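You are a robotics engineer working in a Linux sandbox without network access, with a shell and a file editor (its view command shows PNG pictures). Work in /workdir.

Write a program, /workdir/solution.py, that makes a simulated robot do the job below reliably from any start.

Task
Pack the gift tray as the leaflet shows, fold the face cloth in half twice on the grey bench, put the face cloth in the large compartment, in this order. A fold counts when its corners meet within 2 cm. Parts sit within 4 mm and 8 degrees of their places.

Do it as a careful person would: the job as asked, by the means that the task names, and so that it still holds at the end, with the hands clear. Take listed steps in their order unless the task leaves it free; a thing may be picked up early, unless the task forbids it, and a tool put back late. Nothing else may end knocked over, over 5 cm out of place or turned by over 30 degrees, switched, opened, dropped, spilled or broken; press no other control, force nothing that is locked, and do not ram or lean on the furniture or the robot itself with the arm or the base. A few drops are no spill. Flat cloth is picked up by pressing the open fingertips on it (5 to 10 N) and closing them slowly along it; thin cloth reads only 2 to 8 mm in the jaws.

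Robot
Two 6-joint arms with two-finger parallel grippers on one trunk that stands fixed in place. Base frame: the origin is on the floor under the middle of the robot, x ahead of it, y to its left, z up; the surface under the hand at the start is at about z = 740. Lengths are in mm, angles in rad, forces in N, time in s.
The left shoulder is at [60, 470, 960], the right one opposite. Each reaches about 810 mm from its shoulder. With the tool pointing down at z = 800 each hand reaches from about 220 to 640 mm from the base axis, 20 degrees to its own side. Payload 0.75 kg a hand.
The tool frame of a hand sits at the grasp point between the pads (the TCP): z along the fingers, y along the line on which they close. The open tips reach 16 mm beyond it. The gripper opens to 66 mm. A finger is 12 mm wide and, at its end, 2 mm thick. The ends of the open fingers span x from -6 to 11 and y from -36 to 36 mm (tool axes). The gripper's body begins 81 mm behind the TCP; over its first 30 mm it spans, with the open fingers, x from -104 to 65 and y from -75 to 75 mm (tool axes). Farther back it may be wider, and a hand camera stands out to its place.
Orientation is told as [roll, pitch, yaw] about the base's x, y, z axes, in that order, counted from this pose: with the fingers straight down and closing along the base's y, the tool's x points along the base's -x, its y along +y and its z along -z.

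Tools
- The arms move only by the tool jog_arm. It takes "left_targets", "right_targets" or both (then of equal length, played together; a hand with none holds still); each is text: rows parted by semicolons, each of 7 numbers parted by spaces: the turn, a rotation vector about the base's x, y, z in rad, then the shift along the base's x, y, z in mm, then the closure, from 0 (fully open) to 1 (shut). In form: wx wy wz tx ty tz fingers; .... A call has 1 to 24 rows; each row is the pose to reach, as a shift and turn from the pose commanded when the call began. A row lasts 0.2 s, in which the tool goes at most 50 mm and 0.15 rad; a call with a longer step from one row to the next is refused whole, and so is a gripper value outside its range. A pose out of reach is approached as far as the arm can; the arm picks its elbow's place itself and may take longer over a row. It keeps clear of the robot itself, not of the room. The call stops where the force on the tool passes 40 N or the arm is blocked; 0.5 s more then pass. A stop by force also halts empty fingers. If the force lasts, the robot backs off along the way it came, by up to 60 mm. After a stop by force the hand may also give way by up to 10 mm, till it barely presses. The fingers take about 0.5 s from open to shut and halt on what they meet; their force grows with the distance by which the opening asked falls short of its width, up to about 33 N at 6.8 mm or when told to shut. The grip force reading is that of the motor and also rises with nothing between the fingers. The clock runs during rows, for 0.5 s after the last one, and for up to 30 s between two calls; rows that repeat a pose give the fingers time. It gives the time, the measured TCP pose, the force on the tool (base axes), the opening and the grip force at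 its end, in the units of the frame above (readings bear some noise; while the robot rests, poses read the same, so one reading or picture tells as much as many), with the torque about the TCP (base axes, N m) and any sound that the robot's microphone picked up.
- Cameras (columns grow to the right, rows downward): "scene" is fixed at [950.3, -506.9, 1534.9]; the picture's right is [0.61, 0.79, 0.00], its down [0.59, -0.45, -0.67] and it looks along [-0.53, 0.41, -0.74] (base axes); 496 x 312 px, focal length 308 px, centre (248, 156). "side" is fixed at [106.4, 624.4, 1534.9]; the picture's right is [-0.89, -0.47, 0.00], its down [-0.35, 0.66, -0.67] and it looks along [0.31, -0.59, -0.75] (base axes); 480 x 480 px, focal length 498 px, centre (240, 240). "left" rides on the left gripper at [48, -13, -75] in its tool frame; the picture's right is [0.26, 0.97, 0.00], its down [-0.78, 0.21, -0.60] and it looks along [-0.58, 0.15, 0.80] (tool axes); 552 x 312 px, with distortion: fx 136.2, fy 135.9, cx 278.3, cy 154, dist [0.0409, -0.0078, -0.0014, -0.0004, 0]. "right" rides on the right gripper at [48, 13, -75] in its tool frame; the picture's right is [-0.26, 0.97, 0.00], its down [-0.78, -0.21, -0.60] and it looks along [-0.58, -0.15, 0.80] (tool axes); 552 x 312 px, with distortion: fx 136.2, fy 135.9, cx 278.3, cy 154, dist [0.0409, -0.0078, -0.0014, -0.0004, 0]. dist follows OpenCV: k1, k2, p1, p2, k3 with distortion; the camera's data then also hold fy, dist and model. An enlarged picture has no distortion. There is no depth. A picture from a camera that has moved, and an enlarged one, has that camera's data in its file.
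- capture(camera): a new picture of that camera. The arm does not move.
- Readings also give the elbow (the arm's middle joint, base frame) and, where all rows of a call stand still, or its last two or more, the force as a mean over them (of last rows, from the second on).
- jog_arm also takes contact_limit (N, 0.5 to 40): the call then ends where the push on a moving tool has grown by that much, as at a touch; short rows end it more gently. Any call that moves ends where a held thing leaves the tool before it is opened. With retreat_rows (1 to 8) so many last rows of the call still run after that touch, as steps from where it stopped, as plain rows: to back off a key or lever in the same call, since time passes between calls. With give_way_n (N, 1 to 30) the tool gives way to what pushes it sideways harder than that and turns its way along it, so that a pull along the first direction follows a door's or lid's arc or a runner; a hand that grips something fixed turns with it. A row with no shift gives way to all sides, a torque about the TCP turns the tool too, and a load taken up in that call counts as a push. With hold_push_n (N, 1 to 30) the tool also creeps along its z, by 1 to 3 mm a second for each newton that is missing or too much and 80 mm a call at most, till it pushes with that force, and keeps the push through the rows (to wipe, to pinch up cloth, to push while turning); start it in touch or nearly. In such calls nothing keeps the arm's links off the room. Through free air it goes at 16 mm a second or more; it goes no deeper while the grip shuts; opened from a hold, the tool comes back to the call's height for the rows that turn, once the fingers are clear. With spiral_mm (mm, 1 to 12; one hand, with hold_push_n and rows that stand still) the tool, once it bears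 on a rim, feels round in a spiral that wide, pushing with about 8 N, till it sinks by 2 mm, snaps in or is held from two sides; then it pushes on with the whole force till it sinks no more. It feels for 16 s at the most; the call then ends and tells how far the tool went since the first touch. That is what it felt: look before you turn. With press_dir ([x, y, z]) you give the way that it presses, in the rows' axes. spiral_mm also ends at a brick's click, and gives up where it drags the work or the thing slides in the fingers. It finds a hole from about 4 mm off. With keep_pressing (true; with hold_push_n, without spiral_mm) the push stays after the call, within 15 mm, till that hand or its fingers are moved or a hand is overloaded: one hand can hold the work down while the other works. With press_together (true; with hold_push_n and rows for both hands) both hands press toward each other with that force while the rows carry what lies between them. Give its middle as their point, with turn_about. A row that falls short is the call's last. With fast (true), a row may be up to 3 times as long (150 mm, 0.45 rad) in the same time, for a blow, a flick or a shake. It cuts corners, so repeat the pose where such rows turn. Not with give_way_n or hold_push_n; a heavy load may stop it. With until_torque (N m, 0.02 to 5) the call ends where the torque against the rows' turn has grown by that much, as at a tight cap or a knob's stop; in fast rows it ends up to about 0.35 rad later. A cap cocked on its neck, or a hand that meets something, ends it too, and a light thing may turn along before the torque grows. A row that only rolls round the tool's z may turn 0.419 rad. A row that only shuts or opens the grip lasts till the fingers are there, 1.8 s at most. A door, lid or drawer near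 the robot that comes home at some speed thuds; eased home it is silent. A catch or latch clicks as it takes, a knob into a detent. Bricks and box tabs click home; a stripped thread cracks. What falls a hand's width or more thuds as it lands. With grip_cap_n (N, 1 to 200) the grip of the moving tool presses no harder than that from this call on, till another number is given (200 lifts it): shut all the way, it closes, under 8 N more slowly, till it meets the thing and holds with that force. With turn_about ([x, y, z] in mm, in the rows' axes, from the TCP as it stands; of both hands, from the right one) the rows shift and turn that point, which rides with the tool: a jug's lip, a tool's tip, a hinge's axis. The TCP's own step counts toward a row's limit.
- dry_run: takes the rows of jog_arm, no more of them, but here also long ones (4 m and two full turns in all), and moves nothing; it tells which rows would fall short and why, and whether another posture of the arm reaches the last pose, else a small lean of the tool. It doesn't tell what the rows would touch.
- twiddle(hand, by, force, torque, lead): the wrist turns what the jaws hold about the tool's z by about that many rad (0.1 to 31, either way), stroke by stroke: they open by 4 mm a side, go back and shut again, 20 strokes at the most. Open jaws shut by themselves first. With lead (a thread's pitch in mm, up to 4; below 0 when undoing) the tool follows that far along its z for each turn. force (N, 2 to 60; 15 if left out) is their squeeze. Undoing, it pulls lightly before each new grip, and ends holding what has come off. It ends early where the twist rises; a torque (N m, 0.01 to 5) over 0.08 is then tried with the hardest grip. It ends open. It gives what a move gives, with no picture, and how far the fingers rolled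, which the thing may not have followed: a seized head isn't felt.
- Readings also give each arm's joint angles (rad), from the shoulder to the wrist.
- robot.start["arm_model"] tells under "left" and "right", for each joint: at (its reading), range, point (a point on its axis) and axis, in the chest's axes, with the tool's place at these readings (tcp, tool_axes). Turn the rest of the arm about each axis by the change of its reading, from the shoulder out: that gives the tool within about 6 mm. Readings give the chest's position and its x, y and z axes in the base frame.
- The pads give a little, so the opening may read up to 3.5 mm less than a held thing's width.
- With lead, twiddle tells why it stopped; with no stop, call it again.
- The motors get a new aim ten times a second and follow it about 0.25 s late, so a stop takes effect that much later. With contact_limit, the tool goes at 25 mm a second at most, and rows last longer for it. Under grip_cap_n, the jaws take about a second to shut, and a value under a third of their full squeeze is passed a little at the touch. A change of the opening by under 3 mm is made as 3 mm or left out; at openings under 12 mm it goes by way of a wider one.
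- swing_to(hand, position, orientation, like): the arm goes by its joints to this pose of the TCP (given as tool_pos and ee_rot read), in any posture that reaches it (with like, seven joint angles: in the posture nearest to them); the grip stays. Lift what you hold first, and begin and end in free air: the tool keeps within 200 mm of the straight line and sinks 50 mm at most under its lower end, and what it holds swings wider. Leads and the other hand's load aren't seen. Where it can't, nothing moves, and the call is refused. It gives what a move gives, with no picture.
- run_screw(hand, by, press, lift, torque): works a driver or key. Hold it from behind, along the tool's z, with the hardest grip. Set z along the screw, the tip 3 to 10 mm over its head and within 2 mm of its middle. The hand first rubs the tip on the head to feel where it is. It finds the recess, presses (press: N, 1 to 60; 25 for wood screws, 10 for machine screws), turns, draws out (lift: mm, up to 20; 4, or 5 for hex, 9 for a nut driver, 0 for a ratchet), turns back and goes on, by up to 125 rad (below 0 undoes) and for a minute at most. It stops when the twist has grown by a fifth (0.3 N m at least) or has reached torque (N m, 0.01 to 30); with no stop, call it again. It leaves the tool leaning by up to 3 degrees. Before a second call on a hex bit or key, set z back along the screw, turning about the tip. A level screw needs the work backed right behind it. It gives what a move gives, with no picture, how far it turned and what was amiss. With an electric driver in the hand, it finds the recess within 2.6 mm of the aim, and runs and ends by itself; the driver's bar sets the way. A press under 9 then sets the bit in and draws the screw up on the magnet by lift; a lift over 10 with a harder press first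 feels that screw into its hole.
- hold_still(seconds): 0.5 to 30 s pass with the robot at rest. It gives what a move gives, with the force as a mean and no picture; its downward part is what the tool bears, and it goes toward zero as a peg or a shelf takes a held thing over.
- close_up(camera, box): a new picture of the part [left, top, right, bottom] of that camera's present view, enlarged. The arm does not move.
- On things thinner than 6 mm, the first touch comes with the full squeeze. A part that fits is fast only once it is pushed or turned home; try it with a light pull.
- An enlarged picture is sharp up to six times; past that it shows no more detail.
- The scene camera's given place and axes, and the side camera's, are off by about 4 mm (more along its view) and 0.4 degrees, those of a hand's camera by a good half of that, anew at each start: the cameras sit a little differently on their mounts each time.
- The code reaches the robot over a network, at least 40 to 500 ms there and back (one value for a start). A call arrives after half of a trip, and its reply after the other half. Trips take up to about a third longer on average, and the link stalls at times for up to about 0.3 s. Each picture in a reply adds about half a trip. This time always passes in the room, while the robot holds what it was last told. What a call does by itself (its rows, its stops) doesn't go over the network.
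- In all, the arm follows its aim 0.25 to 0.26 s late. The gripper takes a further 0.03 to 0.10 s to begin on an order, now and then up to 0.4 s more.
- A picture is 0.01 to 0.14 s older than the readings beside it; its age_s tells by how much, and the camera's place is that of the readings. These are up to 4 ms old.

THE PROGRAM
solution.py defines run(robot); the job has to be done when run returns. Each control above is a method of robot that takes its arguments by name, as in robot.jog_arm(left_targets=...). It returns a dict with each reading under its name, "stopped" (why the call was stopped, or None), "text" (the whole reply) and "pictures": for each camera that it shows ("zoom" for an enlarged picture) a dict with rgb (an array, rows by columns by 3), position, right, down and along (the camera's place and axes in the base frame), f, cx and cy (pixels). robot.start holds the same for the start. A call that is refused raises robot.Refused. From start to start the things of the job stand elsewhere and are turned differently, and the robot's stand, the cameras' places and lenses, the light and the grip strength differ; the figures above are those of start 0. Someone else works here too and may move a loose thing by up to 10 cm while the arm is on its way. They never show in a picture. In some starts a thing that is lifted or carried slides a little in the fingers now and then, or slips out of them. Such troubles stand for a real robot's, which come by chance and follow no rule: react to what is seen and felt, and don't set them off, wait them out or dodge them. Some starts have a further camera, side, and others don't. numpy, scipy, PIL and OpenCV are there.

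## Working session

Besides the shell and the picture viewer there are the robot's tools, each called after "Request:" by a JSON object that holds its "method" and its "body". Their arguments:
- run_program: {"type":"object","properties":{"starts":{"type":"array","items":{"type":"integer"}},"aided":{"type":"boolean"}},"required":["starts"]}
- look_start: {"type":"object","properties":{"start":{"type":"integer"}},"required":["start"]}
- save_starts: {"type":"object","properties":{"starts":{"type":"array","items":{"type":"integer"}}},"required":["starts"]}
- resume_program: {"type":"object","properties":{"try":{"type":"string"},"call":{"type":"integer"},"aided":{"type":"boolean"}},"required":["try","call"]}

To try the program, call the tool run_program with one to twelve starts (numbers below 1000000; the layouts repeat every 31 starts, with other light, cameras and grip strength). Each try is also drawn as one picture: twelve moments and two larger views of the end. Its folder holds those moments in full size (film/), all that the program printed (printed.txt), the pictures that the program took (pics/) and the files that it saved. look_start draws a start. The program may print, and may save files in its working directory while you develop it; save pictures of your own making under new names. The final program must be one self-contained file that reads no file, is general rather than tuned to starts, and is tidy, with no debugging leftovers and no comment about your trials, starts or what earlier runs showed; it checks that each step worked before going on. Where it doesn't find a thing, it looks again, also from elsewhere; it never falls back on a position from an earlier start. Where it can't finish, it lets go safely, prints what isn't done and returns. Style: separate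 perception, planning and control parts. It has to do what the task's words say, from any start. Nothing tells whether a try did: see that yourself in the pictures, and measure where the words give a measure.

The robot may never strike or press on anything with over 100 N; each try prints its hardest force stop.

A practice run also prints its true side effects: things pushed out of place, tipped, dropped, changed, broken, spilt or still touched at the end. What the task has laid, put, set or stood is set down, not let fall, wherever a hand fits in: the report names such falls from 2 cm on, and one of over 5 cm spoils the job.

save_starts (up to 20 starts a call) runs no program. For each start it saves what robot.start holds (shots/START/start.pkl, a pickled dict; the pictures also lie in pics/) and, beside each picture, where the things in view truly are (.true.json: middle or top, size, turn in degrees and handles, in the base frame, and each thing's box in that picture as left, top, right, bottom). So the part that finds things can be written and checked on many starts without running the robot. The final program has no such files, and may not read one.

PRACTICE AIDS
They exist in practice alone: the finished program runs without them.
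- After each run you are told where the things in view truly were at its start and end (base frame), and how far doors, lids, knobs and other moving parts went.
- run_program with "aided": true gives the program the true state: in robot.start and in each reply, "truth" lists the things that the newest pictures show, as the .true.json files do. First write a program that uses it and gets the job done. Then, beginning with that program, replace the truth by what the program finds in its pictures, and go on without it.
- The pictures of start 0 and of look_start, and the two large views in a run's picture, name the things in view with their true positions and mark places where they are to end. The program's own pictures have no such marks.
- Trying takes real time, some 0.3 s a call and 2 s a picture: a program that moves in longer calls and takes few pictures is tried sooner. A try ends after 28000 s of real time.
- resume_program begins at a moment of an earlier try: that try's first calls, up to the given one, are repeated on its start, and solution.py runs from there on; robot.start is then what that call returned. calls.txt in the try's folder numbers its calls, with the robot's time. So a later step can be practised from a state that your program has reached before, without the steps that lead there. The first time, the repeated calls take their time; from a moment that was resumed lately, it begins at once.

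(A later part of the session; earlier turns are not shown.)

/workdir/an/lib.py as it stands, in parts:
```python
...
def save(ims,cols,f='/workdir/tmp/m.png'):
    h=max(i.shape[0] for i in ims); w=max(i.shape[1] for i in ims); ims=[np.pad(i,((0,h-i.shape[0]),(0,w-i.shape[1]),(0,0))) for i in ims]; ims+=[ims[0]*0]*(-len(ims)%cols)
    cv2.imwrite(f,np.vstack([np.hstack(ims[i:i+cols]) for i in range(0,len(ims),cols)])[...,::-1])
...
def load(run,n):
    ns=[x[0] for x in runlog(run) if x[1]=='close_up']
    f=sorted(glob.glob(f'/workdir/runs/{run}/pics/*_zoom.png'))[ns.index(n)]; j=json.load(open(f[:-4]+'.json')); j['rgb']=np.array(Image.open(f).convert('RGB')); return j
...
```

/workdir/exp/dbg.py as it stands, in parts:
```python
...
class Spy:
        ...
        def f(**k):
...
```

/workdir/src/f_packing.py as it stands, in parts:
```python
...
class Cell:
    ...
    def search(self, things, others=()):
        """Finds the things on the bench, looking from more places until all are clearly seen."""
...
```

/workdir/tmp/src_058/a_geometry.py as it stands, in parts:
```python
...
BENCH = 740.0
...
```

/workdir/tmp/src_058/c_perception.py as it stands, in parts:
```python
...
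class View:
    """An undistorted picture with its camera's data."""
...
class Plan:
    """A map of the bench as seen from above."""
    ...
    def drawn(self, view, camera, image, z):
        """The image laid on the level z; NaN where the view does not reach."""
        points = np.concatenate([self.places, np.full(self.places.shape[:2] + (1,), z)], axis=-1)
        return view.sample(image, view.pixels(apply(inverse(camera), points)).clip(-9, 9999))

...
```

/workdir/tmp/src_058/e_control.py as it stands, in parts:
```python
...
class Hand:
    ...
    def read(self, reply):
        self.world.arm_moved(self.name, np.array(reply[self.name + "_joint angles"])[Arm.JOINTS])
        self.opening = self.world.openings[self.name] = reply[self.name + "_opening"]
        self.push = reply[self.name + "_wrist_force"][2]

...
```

```bash
cd /workdir; cat src/d_planning.py; cat exp/g1.py exp/g3.py; cat tools/final.sh tools/mkc.sh tools/sum.sh tools/seq.sh
```

```text
# ======================================================================== planning

WORK_AREA = (np.array([235.0, -640.0]), np.array([700.0, 640.0]))
REACH = 588.0
CARRY_HEIGHT = 40.0
TRAVEL_Z = BENCH + 125
GRIP_HEIGHT = {DISH: 8.5, RACK: 13.0, SOAP: 7.0, LIGHT: 10.0}
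RELEASE_HEIGHT = {DISH: 2.0, RACK: 5.0, SOAP: 2.0, LIGHT: 1.5}
FINGER_FLOOR = {DISH: 13.0, RACK: 26.0, SOAP: 33.0, LIGHT: 13.0}
SEAT_LEVEL = {DISH: TRAY_FLOOR, RACK: 7.5, SOAP: 30.5, LIGHT: TRAY_FLOOR}
SEAT_DEPTH = {DISH: 7.5, RACK: 15.0, SOAP: 0.0, LIGHT: 7.5}
RISE_LIMIT = {DISH: 2.4, RACK: 4.5, SOAP: 4.5, LIGHT: 1.2}
GRIPPER_BODY = block((-104, 65), (-75, 75), (-111, -81))
RESTING = {"left": make_pose((300, 250), 1020, 0.0, (0.15, 0)), "right": make_pose((300, -290), 1020, 0.0, (0.15, 0))}


def lookouts(hand):
    """Poses from which a hand's camera sees its side of the bench."""
    rest = RESTING[hand]
    side = np.sign(rest[1])
    return [rest, rest + [0, 0, 20, 0, 0.4, 0], make_pose((330, 470 * side), 1040, 0.0, (0.35, 0)),
            make_pose((340, 110 * side), 1000, 0.0, (0.4, -0.2 * side))]


def turned_near(pose, arm):
    """The pose with its yaw counted so that the wrist need not wind round."""
    bearing = arm.bearing(pose)
    return np.r_[pose[:3], bearing + wrap(pose[3] - bearing), pose[4:]]


def viewpoint(arm, place, distance, yaw=None):
    """The most upright pose in which a hand's camera has a place on the bench in clear view."""
    bearing = arm.bearing(place)
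    for lean in np.arange(0, 1.0, 0.04):
        pose = drawn_back(make_pose(place, BENCH, bearing if yaw is None else yaw, lean * heading(bearing)), distance)
        pose[:3] -= (36 - 0.1 * distance) * tool_frame(pose)[:3, 0]
        if arm.stretch(pose) <= REACH:
            break
    return turned_near(pose, arm)


def run_up(arm, pose):
    """A pose aslant above the given one. Coming from there, the joints' friction and play act alike each time."""
    outward, sideways = heading(arm.bearing(pose)), heading(arm.bearing(pose) + np.pi / 2)
    return pose + np.r_[np.clip(REACH - arm.stretch(pose), 0, 5) * outward + 8 * sideways, 16, 0.05, -0.03 * sideways]


def strain(arm, pose, far):
    """How awkward a pose near the bench is. The gripper should stay short of x = far, where the leaflet leans."""
    body = apply(tool_frame(pose), GRIPPER_BODY)
    winding = abs(wrap(pose[3] - arm.bearing(pose)))
    if arm.stretch(pose) > REACH or body[:, 2].min() < BENCH + 35 or winding > 2.7:
        return np.inf
    return norm(pose[4:]) + 0.1 * winding + max(0.0, (body[:, 0] - 0.5 * (body[:, 2] - BENCH)).max() - far) / 40


def best_pose(arm, place, z, yaws, far, present, sideways=(0.0,)):
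    """The least awkward pose at a place that has one of the yaws and leans about its closing line, and its strain.

    Of two that are about as good, it is the one nearer to the present pose.
    """
    choices = []
    for yaw, lean, side in itertools.product(yaws, np.arange(-0.9, 0.91, 0.05), sideways):
        pose = turned_near(make_pose(place, z, yaw, lean * heading(yaw) + side * heading(yaw + np.pi / 2)), arm)
        choices.append((strain(arm, pose, far) + 4 * abs(side), pose))
    cost, pose = min(choices, key=lambda choice: choice[0] + 0.03 * abs(choice[1][3] - present[3]))
    return pose, cost


def grasp_pose(arm, shape, place, far, present):
    """Where the fingers take a part across its width, and the pose's strain."""
    yaws = np.arange(12) * np.pi / 6 if shape is LIGHT else yaw_of(place) + np.array([0, np.pi])
    return best_pose(arm, place[:2, 3], place[2, 3] + GRIP_HEIGHT[shape], yaws, far, present, (0, -0.1, 0.1, -0.2, 0.2))


def finger_room(pose, width, gap, obstacles):
    """How far the nearest obstacle point is from the space in which the fingers close from gap to width."""
    x, y, z = apply(inverse(tool_frame(pose)), obstacles).T
    rise = FINGERTIPS[2] - z
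    return np.max([-rise, abs(x - FINGERTIPS[0]) - 5 - 0.27 * rise, width / 2 - 2 - abs(y),
                   abs(y) - gap / 2 - 2.2 - 0.47 * rise], axis=0).min()


def cramped_grasp(arm, shape, place, gap, obstacles):
    """Where the fingers take a part that lies, maybe tilted, among obstacles, and the pose's strain."""
    lean = -unit(place[:2, 2]) * min(tilt_of(place), 0.5)
    yaws = np.arange(12) * np.pi / 6 if shape is LIGHT else yaw_of(place) + np.array([0, np.pi])
    shifts = [0] if shape is LIGHT else shape.size[0] * np.array([0, -0.22, 0.22])
    choices = []
    for yaw, shift, height in itertools.product(yaws, shifts, (GRIP_HEIGHT[shape], shape.size[2] - 5.5)):
        spot = apply(place, np.array([shift, 0, height]))
        pose = turned_near(make_pose(spot, spot[2], yaw, lean), arm)
        room = finger_room(pose, shape.size[1], gap, obstacles)
        choices.append((strain(arm, pose, np.inf) + max(0.0, 3 - room) / 3 + abs(shift) / 60 + height / 50, pose))
    cost, pose = min(choices, key=lambda choice: choice[0])
    return pose, cost


def placing_pose(arm, held, goal, yaws):
    """The pose that brings a held part to its goal, turned by that one of the yaws which suits the arm best."""
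    poses = [pose_of(goal @ level_frame(0, 0, 0, yaw) @ inverse(held), arm.bearing(goal[:2, 3])) for yaw in yaws]
    return min(poses, key=lambda pose: abs(pose[3] - arm.bearing(pose)) + max(0.0, arm.stretch(pose) - REACH) / 5)


def inspection_poses(arm, shape, goal):
    """Two poses from which a part in its place shows from well apart, over the large compartment for the second."""
    top, yaw = apply(goal, shape.size * UP), yaw_of(goal)
    return [turned_near(drawn_back(make_pose(top, top[2], yaw, lean * heading(yaw + np.pi / 2)), 70), arm)
            for lean in (-0.1, 0.55)]


def relay_goal(giver, taker, shape, held, clutter, front):
    """A free place on the bench at which one arm can set a held part down and the other can take it."""
    choices = []
    for x, y, yaw in itertools.product(front + np.arange(0, 200, 12), np.arange(-168, 169, 14), np.radians([90, 110, 70, 130, 50])):
        reach = norm(np.array([x, y]) - taker.shoulder[:2])
        if reach > REACH + 70:
            continue
        goal = level_frame(x, y, BENCH, yaw)
        local = abs((clutter - goal[:2, 3]) @ goal[:2, :2]) - shape.size[:2] / 2 - [0, 14]
        room = min(norm(np.maximum(local, 0)).min(initial=35), 35)
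        pose = placing_pose(giver, held, goal, (0, np.pi))
        if room > 3 and giver.stretch(pose) <= REACH:
            edge = max(0.0, front + 22 + abs(heading(yaw)[0]) * shape.size[0] / 2 - x)
            choices.append((max(0.0, reach - REACH + 8) / 30 + (35 - room) ** 2 / 250 + edge / 40
                            + 0.3 * abs(yaw - np.pi / 2) + reach / 2000, goal))
    if not choices:
        raise Trouble("no free place between the arms")
    return min(choices, key=lambda choice: choice[0])[1]


def carry_path(start, end, lift, tall, radius, front):
    """Poses from above start to above end that keep low, going round tall things where that is not far.

    lift is the fingertips' height over the held part's foot; tall holds points on the tops of tall things.
    """
    def sampled(via):
        corners = np.array([start[:2], via, end[:2]])
        lengths = np.r_[0, np.cumsum(norm(np.diff(corners, axis=0)) + 1e-6)]
        along = np.linspace(0, lengths[-1], int(lengths[-1] / 28) + 2)
        places = np.array([np.interp(along, lengths, column) for column in corners.T]).T
        gaps = norm(places[:, None] - tall[:, :2]) - radius
        return places, (tall[:, 2] + 12 - 2 * np.maximum(gaps, 0)).max(axis=1, initial=BENCH + CARRY_HEIGHT)

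    middle = (start[:2] + end[:2]) / 2
    vias = [np.maximum(middle + [dx, dy], [front + 10, -np.inf]) for dx in range(-150, 91, 30) for dy in (-50, 0, 50)]
    places, heights = min((sampled(via) for via in [middle, *vias]), key=lambda route: (
        norm(np.diff(route[0], axis=0)).sum() + 3 * (route[1] - BENCH - CARRY_HEIGHT).sum()))
    shares = np.linspace(0, 1, len(places))[:, None]
    return list(np.c_[places, heights + lift, start[3:] + shares * (end[3:] - start[3:])])
@staged
def run(cell,stage):
    f=Folder(cell); L,R=cell.left,cell.right; p=Packer(cell,f)
    try:
        if stage is None:
            cell.calibrate_cameras(); cell.survey_tray(); p.run(); cell.rest(L,R); ck_dump(cell,'packed')
        if stage=='hem':
            if f.fold_once(): f.folds=1
            else: f.let_go()
        if stage in('once','twice'): f.folds=1+(stage=='twice'); f.centre=f.site-[68,-68*(f.folds-1)]
        f.run(); shot(cell,'end',apply(cell.world.place_of(cell.tray),np.zeros(3)),190)
        if stage is None: p.run()
        print('ALL DONE')
    except Trouble as t: print('TROUBLE',t)
    cell.withdraw(); f.log('END')
_log=Folder.log
def _log2(s,tag):
    _log(s,tag)
    if tag=='HEM': ck_dump(s.cell,'hem')
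    if tag in('STATE1','STATE2','FAILED','pair','hung'):
        c=[x for x in s.motion.robot.truth or [] if x['name']=='face cloth']
        shot(s.cell,tag,c[0]['centre'] if c else (*(s.site if s.centre is None else s.centre),760),260 if tag in('FAILED','hung') else 200)
Folder.log=_log2
def _after(name,stage):
    g=getattr(Folder,name)
    def h(s,*a):
        r=g(s,*a)
        if r: ck_dump(s.cell,stage)
        return r
    setattr(Folder,name,h)
_after('fold_once','once'); _after('fold_twice','twice')
LIMIT[:]=[1500,1500]
@staged
def run(cell,stage):
    f=Folder(cell); L,R=cell.left,cell.right; b=cell.motion.robot
    cell.calibrate_cameras(); cell.survey_tray()
    kind=[int(b.start['left_tool_pos'][0]*10+b.start['pictures']['scene']['position'][0]*10)%3]
    fold=f.fold_once
    def fo():
        if kind[0]==2: return fold()
        f.log('HEM'); return f.lay_lower_half() is not None
    f.fold_once=fo
    while True:
        try: f.folds=0; f.first_fold()
        except Trouble as t: print('TROUBLE',t); continue
        f.log('TRIAL%d'%kind[0])
        if kind[0]==2:
            f.folds=1; o=f.look_over(); f.log('STATE1'); print('FOLDED',is_folded(o,1)); f.folds=0; f.loosen(f.centre,o.corners())
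        else:
            cell.motion.set_jaws({(L,R)[kind[0]]:30.0}); f.let_go()
        kind[0]=(kind[0]+1)%3
_log=Folder.log
def _log2(s,tag):
    _log(s,tag)
    if tag in('STATE1','pair','hung'):
        c=[x for x in s.motion.robot.truth or [] if x['name']=='face cloth']
        if tag=='hung': shot(s.cell,tag,c[0]['centre'] if c else (*s.site,760),260)
Folder.log=_log2
#!/bin/sh
cd /workdir; cat src/*.py | grep -v '#D$' | grep -v '^ *self\.log("' > ${1:-solution.py}; python3 -m py_compile ${1:-solution.py}
#!/bin/sh
cd /workdir
python3 - <<'PY'
import glob,pickle,zlib,base64,os
out=[]
for f in sorted(glob.glob('runs/*/ck_*.pkl'))[-12:]:
    d=pickle.load(open(f,'rb')); d['run']=f.split('/')[1]; out.append(d)
open('tmp/_cks.py','w').write('\nCKS=%r\n'%base64.b64encode(zlib.compress(pickle.dumps(out[::-1]))).decode())
PY
cat src/*.py exp/dbg.py exp/spy2.py tmp/_cks.py exp/ck.py "$@" > solution.py; python3 -m py_compile solution.py
#!/bin/sh
cd /workdir; date; python3 an/tab.py "$1*"
for r in runs/$1_*; do echo ${r#runs/} $(grep "^TROUBLE\|^Runtime\|^ALL DONE\|Error" $r/out.txt | cut -c1-60) $(tail -1 $r/out.txt) lost $(grep -c "^LOST" $r/out.txt) failed $(grep -c "^FAILED" $r/out.txt) pair $(grep -c "^pair  " $r/out.txt) $(grep "^HEM\|^STATE\|^REVIEW" $r/out.txt | awk '{print $1}' | sed 's/STATE//'); done
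#!/bin/sh
cd /workdir; for r in runs/$1_*; do f=$r/out.txt; echo ${r#runs/} $(grep "^trailed\|^FAILED\|^HEM\|^STATE[12]\|^pair  \|^ALL\|^TROUB\|^dragged\|^TRIAL\|^COARSE\|^FOLDED\|^[A-Za-z]*Error: [^d]" $f | awk '{print $1 ($1=="FOLDED"?$2:"")}' | sed 's/STATE1//; s/STATE//; s/trailed/T/; s/FAILED/f/; s/pair/./; s/dragged/d/; s/HEM/H/; s/COARSE/C/; s/TRIAL\(.\)/[\1] /; s/FOLDED//' | tr -d '\n') $(grep "^END" $f | grep -o "SPREAD [0-9]*"); done
```

```bash
cd /workdir; cat exp/dbg.py exp/spy2.py exp/ck.py; cat an/tab.py; cat an/first.py; cat an/after.py; tools/seq.sh 058; tools/seq.sh 059
```

```text
# ---- experiment helpers
import sys, time, pickle
from PIL import Image
np.set_printoptions(precision=2, suppress=True, linewidth=200)
D = np.radians
LIMIT = [800, 1700]
class Spy:
    """wraps robot: logs calls, keeps truth"""
    def __init__(s, robot):
        s.r = robot; s.start = robot.start; s.Refused = robot.Refused; s.n = 0; s.truth = robot.start.get('truth'); s.log = []; s.t = robot.start.get('t', 0); s.t0 = time.time(); s.last = robot.start
    def __getattr__(s, name):
        def f(**k):
            if s.n > LIMIT[0] or time.time() - s.t0 > LIMIT[1]: raise RuntimeError('debug limit')
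            r = getattr(s.r, name)(**k); s.n += 1
            if r.get('truth'): s.truth = r['truth']
            if 't' in r: s.t = r['t']
            if 'left_tool_pos' in r: s.last = r
            s.log.append((s.n, name, k, {a: b for a, b in r.items() if a != 'pictures'}))
            if r.get('stopped'): print('STOP', s.n, r['stopped'])
            for l in r.get('text','').split('\n'):
                if 'out of reach' in l or 'short' in l or 'sound' in l: print('NOTE', s.n, l[:200])
            return r
        return f
    def thing(s, name, k=0): return [x for x in s.truth if x['name'] == name][k]
    def zoom(s, cam, P, radius, name):
        c = s.start['pictures'][cam]
        d = np.array(P) - c['position']; z = d @ c['along']
        u = c['cx'] + c['f'] * (d @ c['right']) / z; v = c['cy'] + c['f'] * (d @ c['down']) / z; r = c['f'] * radius / z
        H, W = c['rgb'].shape[:2]
        p = s.close_up(camera=cam, box=[float(x) for x in (max(0, u - r), max(0, v - r), min(W, u + r), min(H, v + r))])['pictures']['zoom']
        Image.fromarray(p['rgb']).save('z%03d_%s.png' % (s.n, name))
    def done(s):
        pickle.dump(s.log, open('log.pkl', 'wb')); print('real %.0f sim %.0f' % (time.time() - s.t0, s.t)); sys.stdout.flush()
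class FakeWorld:
    def __init__(s, start, model):
        s.arms = {h: Arm(model[h], np.array([0, 0, 960.])) for h in HANDS}; s.joints = {}; s.openings = {}
    def joint_offsets(s, h): return np.zeros(6)
    def tool(s, h): return s.arms[h].tool_at(s.joints[h])
_look=Eyes.look
def _spy_look(self,camera,points=None,margin=12):
    v=_look(self,camera,points,margin); v.n=self.robot.n; v.truth=self.robot.truth; return v
Eyes.look=_spy_look
def _draw(w,view,ths,mean,bp,k=2):
    im=cv2.resize((255*(view.rgb/255).clip(0,1)**.7).astype(np.uint8),None,fx=k,fy=k,interpolation=cv2.INTER_CUBIC)
    for P,u,n,o,*_ in w.edges(view,ths,mean,.5,bp):
        for a,b in zip(u,o): cv2.circle(im,(int((a[0]*k+k/2-.5)*8),int((a[1]*k+k/2-.5)*8)),9,(0,255,0) if abs(b)<1 else (255,255,0) if abs(b)<1.5 else (255,0,0),-1,cv2.LINE_AA,3)
    return im
_fit=World.fit; _cnt=[0]; FITS=[]
def _spy_fit(self,view,things,reaches,guess=None,by_pattern=True):
    m,S,q=_fit(self,view,things,reaches,guess,by_pattern); c=m-self.belief.mean; _cnt[0]+=1
    txt=''
    for t in things:
        if t.shape is FINGERS or not view.truth: continue
        own=t.base@nudge(self.part(t,m)); P=self.arms[t.holder].tool_at(self.joints[t.holder]+self.joint_offsets(t.holder,m))@own if t.holder else own
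        cen=apply(P,np.array([0,0,t.shape.size[2]/2])); tr=[np.array(x['centre']) for x in view.truth if x['name']==t.shape.name]
        if tr: txt+=' err %s'%(cen-min(tr,key=lambda x:norm(x-cen))).round(1)
    print('   fit n%d %s %s q=%s surprise %.0f%s'%(view.n,view.camera,[t.shape.name[-5:] for t in things],np.round(q,2),c@np.linalg.solve(self.belief.spread,c),txt)); sys.stdout.flush()
    Image.fromarray(_draw(self,view,things,m,by_pattern)).save('f%03d_%03d.jpg'%(view.n,_cnt[0]),quality=88)
    FITS.append((view.n,view.camera,view.focal,view.centre,[(t.shape.name,T,t.holder) for t,T in zip(things,self.to_camera(view,things,m))],None,q))
    return Fit(m,S,q)
World.fit=_spy_fit

# ---- checkpoints
def ck_dump(cell,stage):
    b=cell.motion.robot; w=cell.world; r=cell.motion.call('hold_still',seconds=0.5)
    names=[k for k in w.belief.blocks if not isinstance(k,Thing)]; idx=np.concatenate([w.belief.blocks[k] for k in names+[cell.tray]])
    s={k:v for k,v in b.start.items() if k not in('text','truth')}; s['pictures']={k:{a:(c.shape if a=='rgb' else c) for a,c in p.items()} for k,p in s['pictures'].items()}
    d=dict(t=r['t'],j=list(r['right_joint angles']),stage=stage,start=s,names=names,mean=w.belief.mean[idx],spread=w.belief.spread[np.ix_(idx,idx)],tray=cell.tray.base,
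        contents=[(t.shape.name,p) for t,p in cell.tray.contents.items()],hands={n:(h.lead,h.gap,h.pressing) for n,h in cell.motion.hands.items()},n=b.n)
    pickle.dump(d,open('ck_%s.pkl'%stage,'wb')); print('CHECKPOINT',stage,'own call',b.n,'t',r['t']); sys.stdout.flush()
def ck_load(robot):
    import base64,zlib
    now=robot.start; all_=pickle.loads(zlib.decompress(base64.b64decode(CKS)))
    d=min(all_,key=lambda d:abs(d['t']-now.get('t',0))+100*norm(np.array(d['j'])-now['right_joint angles']) if 't' in now else 0)
    b=Spy(robot); s=d['start']
    for p in s['pictures'].values(): p['rgb']=np.zeros(p['rgb'],np.uint8)
    b.start=s; cell=Cell(b); w=cell.world
    for h in cell.motion.hands.values(): h.read(now); h.lead,h.gap,h.pressing=d['hands'][h.name]
    w.belief=Belief()
    for k in d['names']+[cell.tray]: w.belief.fade(k,0,np.zeros(6))
    w.belief.mean,w.belief.spread=d['mean'],d['spread']; cell.tray.base=d['tray']
    shapes={x.name:x for x in(DISH,RACK,SOAP,LIGHT)}
    for n,p in d['contents']: cell.tray.contents[Thing(shapes[n])]=p
    print('RESUMED',d['run'],d['stage'],d['t'],now.get('t'))
    return b,cell,d['stage']
def _cor(s,tag=''):
    b=s.motion.robot; l=b.last; c=[x for x in b.truth or [] if x['name']=='face cloth']; txt=''
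    if c:
        C=np.array(c[0]['own_corners']); txt='%s %s %s'%(C.astype(int).tolist(),c[0]['lies_open'],c[0]['top_z'])
        d=norm(C[:,None,:2]-C[:,:2])
        if d.max()<90: o=np.argsort(C[:,2]); txt='%s rel %s %s %s SPREAD %.0f'%(C[o[0]].astype(int).tolist(),(C[o[1:]]-C[o[0]]).astype(int).tolist(),c[0]['lies_open'],c[0]['top_z'],d.max())
    print('%-8s n%d t%.0f'%(tag,b.n,b.t),txt,*['| %s %s o%.1f Fz%.0f'%(h.name[0],h.pose.round(1)[:3],h.opening,l[h.name+'_wrist_force'][2]) for h in s.hands[::-1] if h.pose[2]<1000 or h.opening<30]); sys.stdout.flush()
Folder.log=_cor
def shot(cell,name,P,r=170):
    b=cell.motion.robot; b.zoom('side' if 'side' in b.start['pictures'] else 'scene',P,r,name)
_outline=Folder.outline
def _spy_outline(s,hand,centre,radius,layers=1):
    keep=[]; look=s.eyes.look
    s.eyes.look=lambda *a,**k:(keep.append(look(*a,**k)),keep[-1])[1]
    try: o=_outline(s,hand,centre,radius,layers)
    finally: del s.eyes.look
    v=keep[0]; cam=s.world.camera(v); n=s.motion.robot.n
    pickle.dump((v.rgb.round().clip(0,255).astype(np.uint8),cam,v.focal,v.centre,v.truth),open('v%03d_%s.pkl'%(n,hand.name),'wb'))
    plan=Plan(centre-radius,centre+radius,radius/150); z=BENCH+LAYER*(layers+.5)/2
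    im=np.nan_to_num(plan.drawn(v,cam,v.rgb,z)); im=np.ascontiguousarray((255*(im/255).clip(0,1)**.7).astype(np.uint8)[:300,:300])
    for p,cl in zip(o.points,o.clear): im[tuple(((p-plan.low)/plan.cell).round().astype(int)[::-1].clip(0,299))]=(255,255,0) if cl else (255,0,0)
    for c in [x for x in v.truth or [] if x['name']=='face cloth']:
        for k,p in enumerate(c['own_corners']): cv2.circle(im,tuple(int(a) for a in (p[:2]-plan.low)/plan.cell),3,(255,0,0) if k>1 else (0,255,0),1)
    raw=cv2.resize((255*(v.rgb/255).clip(0,1)**.7).astype(np.uint8),(531,300))
    Image.fromarray(np.hstack([im.transpose(1,0,2)[::-1,::-1],raw])).save('o%03d_%s.jpg'%(n,hand.name),quality=90)
    return o
Folder.outline=_spy_outline
def staged(f):
    def run(robot):
        sys.stdout=open('out.txt','w')
        if robot.start.get('t',0)>1 or 'arm_model' not in robot.start: b,cell,stage=ck_load(robot)
        else: b=Spy(robot); cell=Cell(b); stage=None
        try: f(cell,stage)
        except Exception:
            import traceback; traceback.print_exc(file=sys.stdout)
        pickle.dump(FITS,open('fits.pkl','wb')); b.done()
    return run
import sys,glob,re,pickle,numpy as np
np.set_printoptions(linewidth=200)
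def states(run):
    log=pickle.load(open(run+'/log.pkl','rb')); T={}; last=None
    for n,name,k,r in log:
        c=[x for x in r.get('truth') or [] if x['name']=='face cloth']
        if c: last=np.array(c[0]['own_corners'])
        T[n]=(last,r)
    ev=[]
    for l in open(run+'/out.txt'):
        m=re.match(r'(\w+) +n(\d+) t',l)
        if m: ev.append((m.group(1),int(m.group(2)),l))
    return T,ev
def fmt(v): return '%3d,%3d'%tuple(np.round(v[:2]))
for pat in sys.argv[1:]:
  for run in sorted(glob.glob('/workdir/runs/'+pat)):
    try: T,ev=states(run)
    except Exception as e: continue
    tags=[e[0] for e in ev]
    if 'arc' not in tags: continue
    i=tags.index('arc')
    if 'STATE1' not in tags[:i] or 'pinched' not in tags[:i]: continue
    s1=max(k for k in range(i) if tags[k]=='STATE1'); p=max(k for k in range(i) if tags[k]=='pinched')
    C=T[ev[s1][1]][0]
    # order: a=lower left, b=lower right, c=upper right, d=upper left
    L=np.argsort(C[:,1]); r=L[:2][np.argsort(C[L[:2],2])]; l=L[2:][np.argsort(C[L[2:],2])]; a,d,b,c=l[0],l[1],r[0],r[1]
    P=T[ev[p][1]][0]
    op=lambda k: float(re.findall(r'o([\d.]+) Fz',ev[k][2])[-1])
    txt='%-12s f1 L %s R %s | pin dy %3d %3d %3d off %3d o%4.1f %4.1f'%(run[-11:],fmt(C[d]-C[a]),fmt(C[c]-C[b]),P[a,1]-C[a,1],P[b,1]-C[b,1],P[c,1]-C[c,1],P[c,1]-P[b,1],op(p),op(i))
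    for k in [k for k in range(i,len(tags)) if tags[k]=='STATE2'][:2]:
        E=T[ev[k][1]][0]; txt+=' | %s %s %s S%2.0f'%(fmt(E[d]-E[a]),fmt(E[c]-E[a]),fmt(E[b]-E[a]),np.linalg.norm(E[:,None,:2]-E[:,:2],axis=2).max())
    print(txt)
import glob,re,sys,itertools,numpy as np
exec(''.join(open(f).read() for f in sorted(glob.glob('/workdir/src/*.py'))))
array=np.array
rows=[]
for f in sorted(glob.glob('/workdir/runs/0[45]*/out.txt')):
    run=f.split('/')[-2]
    if int(run[:3])<int(sys.argv[1]): continue
    L=open(f).read().split('\n'); s=int(run.split('start')[1])
    idx=[i for i,l in enumerate(L) if l.startswith('pair [[')]
    if not idx: continue
    i=idx[0]
    try: seen=eval(L[i][5:])
    except Exception: continue
    T=np.array(eval(re.search(r'(\[\[.*?\]\])',L[i+1]).group(1)))
    hem=[k for k,l in enumerate(L) if l.startswith('HEM')]
    np_=sum(k<hem[0] for k in idx) if hem else -1
    p=seen[2]
    d=[norm(T[:,:2]-c[0]).min() for c in p]
    line=p[1][0]-p[0][0] if p else np.zeros(2)
    rows.append((s%31,run,np_,len(hem),' '.join('(%4.0f,%4.0f) %4.0f f%.0f d%2.0f'%(*c[0],c[1],c[2],dd) for c,dd in zip(p,d)),'L %3.0f ang %3.0f'%(norm(line),np.degrees(angle_of(line)))))
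for r in sorted(rows): print(*r)
# after.py TAG RUNGLOB [max]: plan views at the first 'pair' after each TAG event, with true corners and chosen pair
import sys,glob,pickle,re,numpy as np
from PIL import Image,ImageDraw
exec(''.join(open(f).read() for f in sorted(glob.glob('src/[abc]_*.py'))))
array=np.array
tag=sys.argv[1]; ims=[]; S=250; lo,hi=int(sys.argv[3]),int(sys.argv[4])
for run in sorted(glob.glob('runs/'+sys.argv[2])):
    L=open(run+'/out.txt').read().split('\n'); want=None
    for i,l in enumerate(L):
        if l.startswith(tag): want=l
        if want and l.startswith('pair [['):
            n=int(re.search(r'n(\d+)',L[i+1]).group(1)); seen=eval(l[5:])
            f=[f for f in sorted(glob.glob(run+'/v*.pkl'),key=lambda f:int(f.split('/v')[1].split('_')[0])) if int(f.split('/v')[1].split('_')[0])<=n][-2:]
            ims.append((run,n,f,seen,want)); want=None
print(len(ims)); out=[]
for run,n,fs,seen,want in ims[lo:hi]:
    rgb,cam,fo,ce,tr=pickle.load(open(fs[0],'rb')); T=[x for x in tr if x['name']=='face cloth'][0]; C=np.array(T['own_corners'])
    if T['centre'][1]<60: rgb,cam,fo,ce,tr=pickle.load(open(fs[1],'rb'))
    v=View.__new__(View); v.focal,v.centre=fo,ce
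    mid=np.array(T['centre'][:2]); R=200; plan=Plan(mid-R,mid+R,2*R/S)
    im=np.nan_to_num(plan.drawn(v,cam,rgb,BENCH+5))[:S,:S]; im=np.ascontiguousarray((255*(im/255).clip(0,1)**.9).astype(np.uint8))
    px=lambda p:tuple(int(a) for a in (p[:2]-plan.low)/plan.cell)
    for p,c in zip(C,((255,0,0),(0,200,0),(0,0,255),(255,200,0))): cv2.circle(im,px(p),3,c,-1)
    if seen[2]: cv2.line(im,px(seen[2][0][0]),px(seen[2][1][0]),(0,0,0),1)
    i=Image.fromarray(im.transpose(1,0,2)[::-1,::-1].copy()); ImageDraw.Draw(i).text((4,S-12),'%s n%d %s'%(run[-3:],n,''.join(re.findall(r'\| (\w) [^|]*o(\d)\.',want)[0]) if re.findall(r'\| (\w) [^|]*o(\d)\.',want) else ''),fill=(255,0,0)); out.append(i)
M=Image.new('RGB',(S*7,S*((len(out)+6)//7)))
for k,i in enumerate(out): M.paste(i,(S*(k%7),S*(k//7)))
M.save('tmp/m.png')
058_start54 .d.d.ff.d.Hff.Hff.f.Hff.Hff.
058_start55 .d.H22ALL SPREAD 11
058_start56 .H22ALL SPREAD 18
058_start57 .d.Hff.H22ALL SPREAD 16
058_start58 .d.H22ALL SPREAD 12
058_start59 TROUBLE
058_start60 .d.H22ALL SPREAD 12
058_start62 .d.d.d.H22ALL SPREAD 16
058_start63 .d.H22ALL SPREAD 17
058_start69 .H22ALL SPREAD 12
058_start71 d.d.d.d.f.H22ALL SPREAD 64
058_start80 .d.d.d.d.d................TROUBLE
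059_start121 .d.HffT.C.ff.T.d.f.d.T.d.f.d..d.ff.d.
059_start152 .d.d.C.H[0] fT.d.f.C.T.d.HffT.T.d.d.f.T
059_start183 .d.C.d.ff.T.H[2] TrueT.d.f.f.T.d.f.d.
059_start214 .d.d.C.H[2] TrueT.d.ff.ff..ff.ff.T.d.d
059_start245 .d.H[0] fT.d.f.f.T.d.C.d.C.T.d.CffT.d.f.
059_start276 .d.H[0] fT.d.d.d.d.T.d.f...d.f.C.T.H[1] fT.d
059_start307 .d.H[0] fT.d.C.d.f.T.d.f.d.T.d.f.ff.
059_start338 .d.H[2] TrueT.d.H[0] fT.C.HffT.d.CffT..T.
059_start369 .d.HffT.d.C.HffT.C.T.d.T.HffT.d.
059_start400 .d.H[0] fT.d.f.d..d.d.d.d.T.d.d.f.T.d.d.d.
059_start431 .d.HffT.d.C.d.T.d.f.d.T.d.d.ff.T.d.
059_start462 .d.H[2] TrueT.HffT.d.d.f.T.d.d.HffT.d.C
```

```bash
cd /workdir; diff tmp/src_058/g_folding.py src/g_folding.py; diff tmp/src_058/d_planning2.py src/d_planning2.py
```

```text
8c8
<     BIAS = np.array([[6.5, 9.5], [-4.5, 9.5]])
---
>     BIAS = np.array([[6.5, 8.3], [-2.5, 8.3]])
25c25,26
<                 self.folds = int(self.take_hem(self.find_hem()) and self.fold_once())
---
>                 self.first_fold()
>                 self.folds = 1
29c30
<                     self.loosen()
---
>                     self.loosen(self.centre, outline.corners())
148,149c149,150
<         """Frees the hands if a step has failed. Cloth that hangs from a hand is laid down first."""
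<         for hand in sorted(self.hands, key=self.holding):
---
>         """Frees the hands if a step has failed. Cloth that hangs from them is laid down by the last one."""
>         for hand in sorted(self.hands, key=lambda hand: (self.holding(hand), -hand.opening)):
152,153c153,154
<             if self.holding(hand) and hand.pose[2] > BENCH + 45:
<                 if self.folds == 0 and not self.holding(*self.hands):
---
>             if self.holding(hand) and hand.pose[2] > BENCH + 45 and not self.holding(*self.hands):
>                 if self.folds == 0:
155,158c156,157
<                     continue
<                 holders = [other for other in self.hands if self.holding(other)]
<                 self.motion.follow({other: [reachable(other.arm, raised(other.pose, BENCH + 30 - other.pose[2]))]
<                                     for other in holders}, step=14)
---
>                 else:
>                     self.cell.go(hand, [reachable(hand.arm, raised(hand.pose, BENCH + 30 - hand.pose[2]))], step=14)
191c190
<     def drag(self, grip, shift, turned=0.0, gap=Hand.WIDEST, lift=2.0):
---
>     def drag(self, grip, shift, gap=Hand.WIDEST, lift=2.0):
195,197c194
<             here = hand.pose
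<             end = make_pose(here[:2] + shift, here[2] + lift, here[3] + turned, here[4:])
<             self.cell.go(hand, [reachable(hand.arm, end)], step=16)
---
>             self.cell.go(hand, [reachable(hand.arm, hand.pose + np.r_[shift, lift, 0, 0, 0])], step=16)
217,219c214,216
<     def loosen(self):
<         """Takes the cloth up and draws it out, so that other parts of it show."""
<         hand = self.take_heap(self.locate(), 44.0)
---
>     def loosen(self, centre, corners):
>         """Takes the cloth up, by its clearest corner or now and then by its middle, and draws it out."""
>         hand = self.take_heap(corners[0].at(18, 18) if corners and self.trails % 3 < 2 else centre, 30.0)
222a220
>             self.trails += 1
225,236c223,226
<     def within_reach(self, pair):
<         """Whether each hand can take its end of a hem nearly upright, clear of the other hand and of the tray."""
<         line = pair[1].place - pair[0].place
<         poses = [edge_pose(hand.arm, corner, OWN_SIDE[hand.name], self.INSIDE, self.HEM, BENCH, 0.12)
<                  for hand, corner in zip(self.hands, pair)]
<         return (abs(wrap(angle_of(line) - np.pi / 2)) < 0.7 and line[1] > 130 and poses[0][1] > self.cell.beside + 55
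<                 and all(norm(pose[4:]) < 0.24 and pose[0] > self.cell.front + 30 for pose in poses))
< 
<     def find_hem(self):
<         """Brings two neighbouring corners to where the hands can take them, and returns them."""
<         goal = self.middle + [35, 0]
<         for _ in range(8):
---
>     def first_fold(self):
>         """Works the cloth until a hem lies ready on its far side, and folds it by that hem."""
>         cell, expected, setbacks = self.cell, None, 0
>         for _ in range(24):
238,240c228,230
<             outlines = [self.survey(hand, centre) for hand in self.hands[::-1]]
<             pair = corner_pair([outline.corners() for outline in outlines])
<             print("pair", [[(c.place, np.degrees(c.yaw), c.flaw) for c in cs] for cs in [o.corners() for o in outlines] + [pair or []]])  #D
---
>             corners = fused_corners([self.survey(hand, centre).corners() for hand in self.hands[::-1]])
>             pair, expected = corner_pair(corners, expected), None
>             print("pair", [[(c.place, np.degrees(c.yaw), c.flaw) for c in cs] for cs in [corners, [], pair or []]])  #D
242,243c232,234
<             if pair is None:
<                 self.loosen()
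---
>             if pair is None or setbacks >= 4:
>                 self.loosen(centre, corners)
>                 setbacks = 0
245,250c236,249
<             if self.within_reach(pair):
<                 return pair
<             line, middle = pair[1].place - pair[0].place, (pair[0].place + pair[1].place) / 2
<             grip = middle + 72 * heading(angle_of(line) + np.pi / 2)
<             turned = np.clip(wrap(np.pi / 2 - angle_of(line)), -1.3, 1.3)
<             self.drag(grip, goal + 72 * heading(angle_of(line) + turned + np.pi / 2) - grip, turned)
---
>             ends = np.array([corner.place for corner in pair])
>             shift = shift_into_reach([hand.arm for hand in self.hands], ends, centre, cell.front, cell.beside)
>             if shift.any():
>                 behind = ends.mean(axis=0) + 72 * heading(angle_of(ends[1] - ends[0]) + np.pi / 2)
>                 self.drag(centre + np.clip(behind - centre, -25, 25), shift)
>                 expected, setbacks = ends + shift, setbacks + 1
>             elif not self.take_ends(pair):
>                 setbacks += 2
>             elif not is_far_hem(*pair):
>                 self.lay_out(min(norm(ends[1] - ends[0]), self.SPAN - 10))
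>                 setbacks += 1
>             elif self.fold_once():
>                 return
>             self.let_go()
253,254c252,253
<     def take_hem(self, pair):
<         """Pinches both ends of a hem."""
---
>     def take_ends(self, pair):
>         """Pinches both ends of a hem, each with the hand on its side."""
255a255
>         ends = sorted(zip(pair, (-1, 1)), key=lambda end: end[0].place[1])
257c257
<         if not self.take_edge(right, pair[0], -1):
---
>         if not self.take_edge(right, *ends[0]):
263c263,272
<         return self.holding(right) and self.take_edge(left, pair[1], 1) and self.holding(right)
---
>         return self.holding(right) and self.take_edge(left, *ends[1]) and self.holding(right)
> 
>     def lay_out(self, span):
>         """Hangs the cloth from both hands and lays it down so that its lower hem lies flat on the far side."""
>         self.log("COARSE")
>         ends = self.site + [[50, -CLOTH / 2], [50, CLOTH / 2]]
>         if (self.spread(ends, span - 28, (35, 130, 0.1))
>                 and self.spread(ends, span, (30, 220, 0.2), (0, 325, 0.2), (-45, 305, 0.2))
>                 and self.spread(ends, span, (-15, 250, 0.2), (83, 190, 0.2), (150, 110, 0.2), (185, 30, 0.2))):
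>             self.release(*self.hands, gap=45.0)
290c299
<             if all(lower) and lies_straight(*lower):
---
>             if not any(lower) or (all(lower) and lies_straight(*lower)):
39,40c39,40
< def corner_pair(seen):
<     """Of the corners seen from two places, the likeliest two ends of one hem, anticlockwise; or None.
---
> def fused_corners(seen):
>     """The corners seen from two places, the clearest first.
49a50,54
>     return sorted(corners, key=lambda corner: corner.flaw)
> 
> 
> def corner_pair(corners, expected):
>     """The likeliest two ends of one hem, anticlockwise, or None; expected are their places, if known."""
54c59
<         if 140 < norm(line) < CLOTH + 25 and bends.max() < 1.25:
---
>         if 160 < norm(line) < CLOTH + 25 and bends.max() < 1.25:
55a61,62
>             if expected is not None:
>                 cost += np.minimum(norm(expected - [first.place, second.place]), 100).sum() / 15
59a67,85
> def is_far_hem(right, left):
>     """Whether these corners end a hem that lies well spread on the far side of the cloth."""
>     line = left.place - right.place
>     return (norm(line) > 205 and abs(wrap(angle_of(line) - np.pi / 2)) < 0.95
>             and -0.2 < wrap(right.yaw) < 2.3 and -0.65 < wrap(left.yaw - np.pi) < 1.7)
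> 
> 
> def shift_into_reach(arms, ends, centre, front, beside):
>     """A short shift of the cloth after which the right and the left arm reach two places on it; zero if they do now."""
>     shifts = block(np.arange(-300, 301, 10), np.arange(-400, 401, 10), [0])[:, :2]
>     ends = ends[np.argsort(ends[:, 1]), None] + shifts
>     reaches = norm(ends - np.array([arm.shoulder[:2] for arm in arms])[:, None])
>     room = np.min([*(REACH + 50 - reaches), *(reaches - 280), *(ends[..., 0] - front - 20), *(ends[..., 1] - beside - 47),
>                    centre[0] + shifts[:, 0] - front - 40, centre[1] + shifts[:, 1] - beside - 80], axis=0)
>     if room[np.argmin(norm(shifts))] >= 0:
>         return np.zeros(2)
>     return shifts[np.argmax(np.minimum(room, 45) - norm(shifts) / 5)]
> 
> 
61c87
<     """A pose by the left (side 1) or right (side -1) end of a hem that closes along it, the camera beyond it.
---
>     """A pose by the first (side -1) or second (side 1) end of a hem that closes along it.
63c89
<     It lies inside from the side edge and back from the hem, and leans inward.
---
>     It lies inside from the side edge and back from the hem, and leans inward. The camera is toward the far side.
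67c93,95
<     return reachable(arm, make_pose(place, z, backward, lean * heading(inward)))
---
>     way = -np.sign(arm.shoulder[1])
>     winding = min(3.3 - (3.3 - way * (backward - arm.bearing(place))) % np.pi, 2.92)
>     return reachable(arm, make_pose(place, z, arm.bearing(place) + way * winding, lean * heading(inward)))
111c139
<     if outline.area < 6000:
---
>     if outline.area < (CLOTH + 6 * (folds - 1)) ** 2 / 2 ** folds:
115c143
<     return outline.area > 0.85 * sides.prod() and -10 < excess.min() and (excess < (24 if folds == 1 else 28, 30)).all()
---
>     return outline.area > (0.94 - 0.03 * folds) * sides.prod() and (excess < (18 if folds == 1 else 26, 24)).all()
```

```bash
cd /workdir; cat > an/drag.py <<'EOF'
# first drags: before/after plan views with true corners, grip and shift
import sys,glob,pickle,re,numpy as np
from PIL import Image,ImageDraw
exec(''.join(open(f).read() for f in sorted(glob.glob('src/[abc]_*.py'))))
array=np.array; S=230; out=[]
def pic(run,n,txt,marks=()):
    fs=[f for f in sorted(glob.glob(run+'/v*.pkl'),key=lambda f:int(f.split('/v')[1].split('_')[0])) if int(f.split('/v')[1].split('_')[0])<=n][-2:]
    rgb,cam,fo,ce,tr=pickle.load(open(fs[0],'rb')); T=[x for x in tr if x['name']=='face cloth'][0]; C=np.array(T['own_corners'])
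    if T['centre'][1]<60: rgb,cam,fo,ce,tr=pickle.load(open(fs[1],'rb'))
    v=View.__new__(View); v.focal,v.centre=fo,ce
    mid=np.array(T['centre'][:2]); R=190; plan=Plan(mid-R,mid+R,2*R/S)
    im=np.nan_to_num(plan.drawn(v,cam,rgb,BENCH+5))[:S,:S]; im=np.ascontiguousarray((255*(im/255).clip(0,1)**.9).astype(np.uint8))
    px=lambda p:tuple(int(a) for a in (p[:2]-plan.low)/plan.cell)
    for p,c in zip(C,((255,0,0),(0,200,0),(0,0,255),(255,200,0))): cv2.circle(im,px(p),3,c,-1)
    for m in marks: cv2.circle(im,px(m),6,(0,0,0),2)
    i=Image.fromarray(im.transpose(1,0,2)[::-1,::-1].copy()); ImageDraw.Draw(i).text((4,S-12),txt,fill=(255,0,0)); return i
for pat in sys.argv[1:]:
  for run in sorted(glob.glob('runs/'+pat)):
    L=open(run+'/out.txt').read().split('\n')
    ev=[(l.split()[0],int(re.search(r'n(\d+)',l).group(1)),l) for l in L if re.match(r'(pair|pinched|dragged|HEM) +n\d+',l)]
    tags=[e[0] for e in ev]
    if 'pair' not in tags: continue
    i=tags.index('pair')
    if tags[i:i+4]!=['pair','pinched','dragged','pair']: continue
    g=[np.array([float(x) for x in re.findall(r'\[([^\[\]]*)\] o[\d.]+',ev[k][2])[-1].split()]) for k in (i+1,i+2)]
    s=int(run.split('start')[1])
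    out+=[pic(run,ev[i][1],'%s L%d shift %s'%(run[5:8],s%31,(g[1]-g[0])[:2].round()),[g[0]]),pic(run,ev[i+3][1],'after',[g[1]])]
M=Image.new('RGB',(S*8,S*((len(out)+7)//8)))
for k,i in enumerate(out): M.paste(i,(S*(k%8),S*(k//8)))
M.save('tmp/m.png'); print(len(out)//2)
EOF
python3 an/drag.py '057*' '058*' '059_start1[25]*'; python3 an/first.py 57 | cut -c1-150
```

```text
21
0 057_start31 3 1 ( 406,-199)    7 f1 d 6 ( 556, -21)  152 f1 d 4 L 232 ang  50
0 058_start62 4 1 ( 406,-198)    7 f1 d 5 ( 556, -20)  153 f1 d 3 L 233 ang  50
1 058_start63 2 1 ( 478,-298)   13 f3 d 5 ( 602, -98)  176 f1 d 5 L 235 ang  58
2 057_start33 2 1 ( 432,-215)   22 f3 d 6 ( 533,  -3)  179 f1 d 1 L 235 ang  65
6 057_start68 3 1 ( 412,-189)    6 f3 d 6 ( 568,   0) -182 f7 d29 L 245 ang  51
7 058_start69 1 1 ( 472,-114)   30 f2 d10 ( 528, 107) -170 f1 d10 L 228 ang  76
8 057_start39 2 1 ( 406,-262)   16 f3 d 3 ( 520, -60)  179 f2 d 9 L 232 ang  61
9 058_start71 5 1 ( 532,-131)   17 f2 d49 ( 672,  -3)  138 f1 d 6 L 190 ang  42
10 057_start41 2 1 ( 469,-204)   33 f2 d 7 ( 517,  21) -163 f1 d 5 L 231 ang  78
12 057_start43 2 1 ( 513,-258)   22 f4 d 5 ( 602, -48) -169 f1 d 4 L 229 ang  67
13 057_start44 2 1 ( 400,-274)   18 f3 d 5 ( 494, -63) -161 f1 d 7 L 231 ang  66
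14 057_start45 2 1 ( 617,-128)   35 f3 d 6 ( 652,  93) -175 f1 d 8 L 223 ang  81
15 057_start46 1 1 ( 449,-175)   33 f2 d 8 ( 496,  46) -158 f1 d 3 L 226 ang  78
17 057_start48 2 1 ( 553,-153)   39 f2 d 5 ( 571,  81) -156 f3 d 7 L 234 ang  86
18 058_start80 -1 0 ( 355,-238)    0 f2 d 4 ( 530, -70)  170 f1 d 8 L 243 ang  44
21 057_start52 1 1 ( 410,-105)    4 f2 d 8 ( 554,  71)  156 f1 d 7 L 228 ang  51
22 057_start53 2 1 ( 415,-218)   17 f1 d 4 ( 527, -17)  173 f1 d 8 L 230 ang  61
23 058_start54 5 4 ( 501,-280)   22 f2 d 3 ( 593, -57) -173 f1 d 2 L 241 ang  67
24 058_start55 2 1 ( 519,-203)   44 f4 d 7 ( 532,  23) -171 f1 d 1 L 226 ang  87
25 058_start56 1 1 ( 372, -67)    7 f4 d 2 ( 512, 112)  157 f1 d 5 L 227 ang  52
26 058_start57 2 2 ( 511,-204)   12 f3 d 4 ( 634,   1)  181 f6 d 8 L 238 ang  59
27 058_start58 2 1 ( 574,-232)   27 f4 d10 ( 656, -20)  177 f1 d 7 L 227 ang  69
28 059_start121 2 1 ( 439,-176)   12 f3 d 3 ( 561,  20)  173 f1 d 6 L 231 ang  58
28 059_start152 4 2 ( 441,-178)   12 f4 d 5 ( 562,  20)  173 f1 d 7 L 232 ang  59
28 059_start183 6 1 ( 440,-176)   12 f4 d 4 ( 562,  20)  173 f2 d 7 L 231 ang  58
28 059_start214 4 1 ( 440,-176)   11 f4 d 3 ( 562,  20)  173 f1 d 7 L 231 ang  58
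28 059_start245 2 1 ( 444,-181)   12 f5 d10 ( 561,  21)  173 f2 d 6 L 234 ang  60
28 059_start276 2 2 ( 440,-176)   12 f4 d 3 ( 562,  20)  173 f1 d 7 L 231 ang  58
28 059_start307 2 1 ( 440,-173)   11 f4 d 3 ( 564,  23)  173 f2 d 9 L 232 ang  58
28 059_start338 2 3 ( 439,-175)   12 f4 d 2 ( 560,  21)  173 f1 d 6 L 231 ang  58
28 059_start369 2 3 ( 440,-176)   12 f4 d 3 ( 561,  20)  173 f1 d 6 L 231 ang  58
28 059_start400 2 1 ( 445,-182)   12 f5 d11 ( 561,  20)  173 f2 d 6 L 233 ang  60
28 059_start431 2 1 ( 440,-176)   11 f4 d 4 ( 561,  20)  173 f1 d 6 L 230 ang  58
28 059_start462 2 3 ( 441,-175)   12 f4 d 4 ( 562,  20)  173 f1 d 7 L 230 ang  58
29 058_start60 2 1 ( 492,-259)   22 f2 d 8 ( 573, -44) -163 f1 d 4 L 230 ang  69
```

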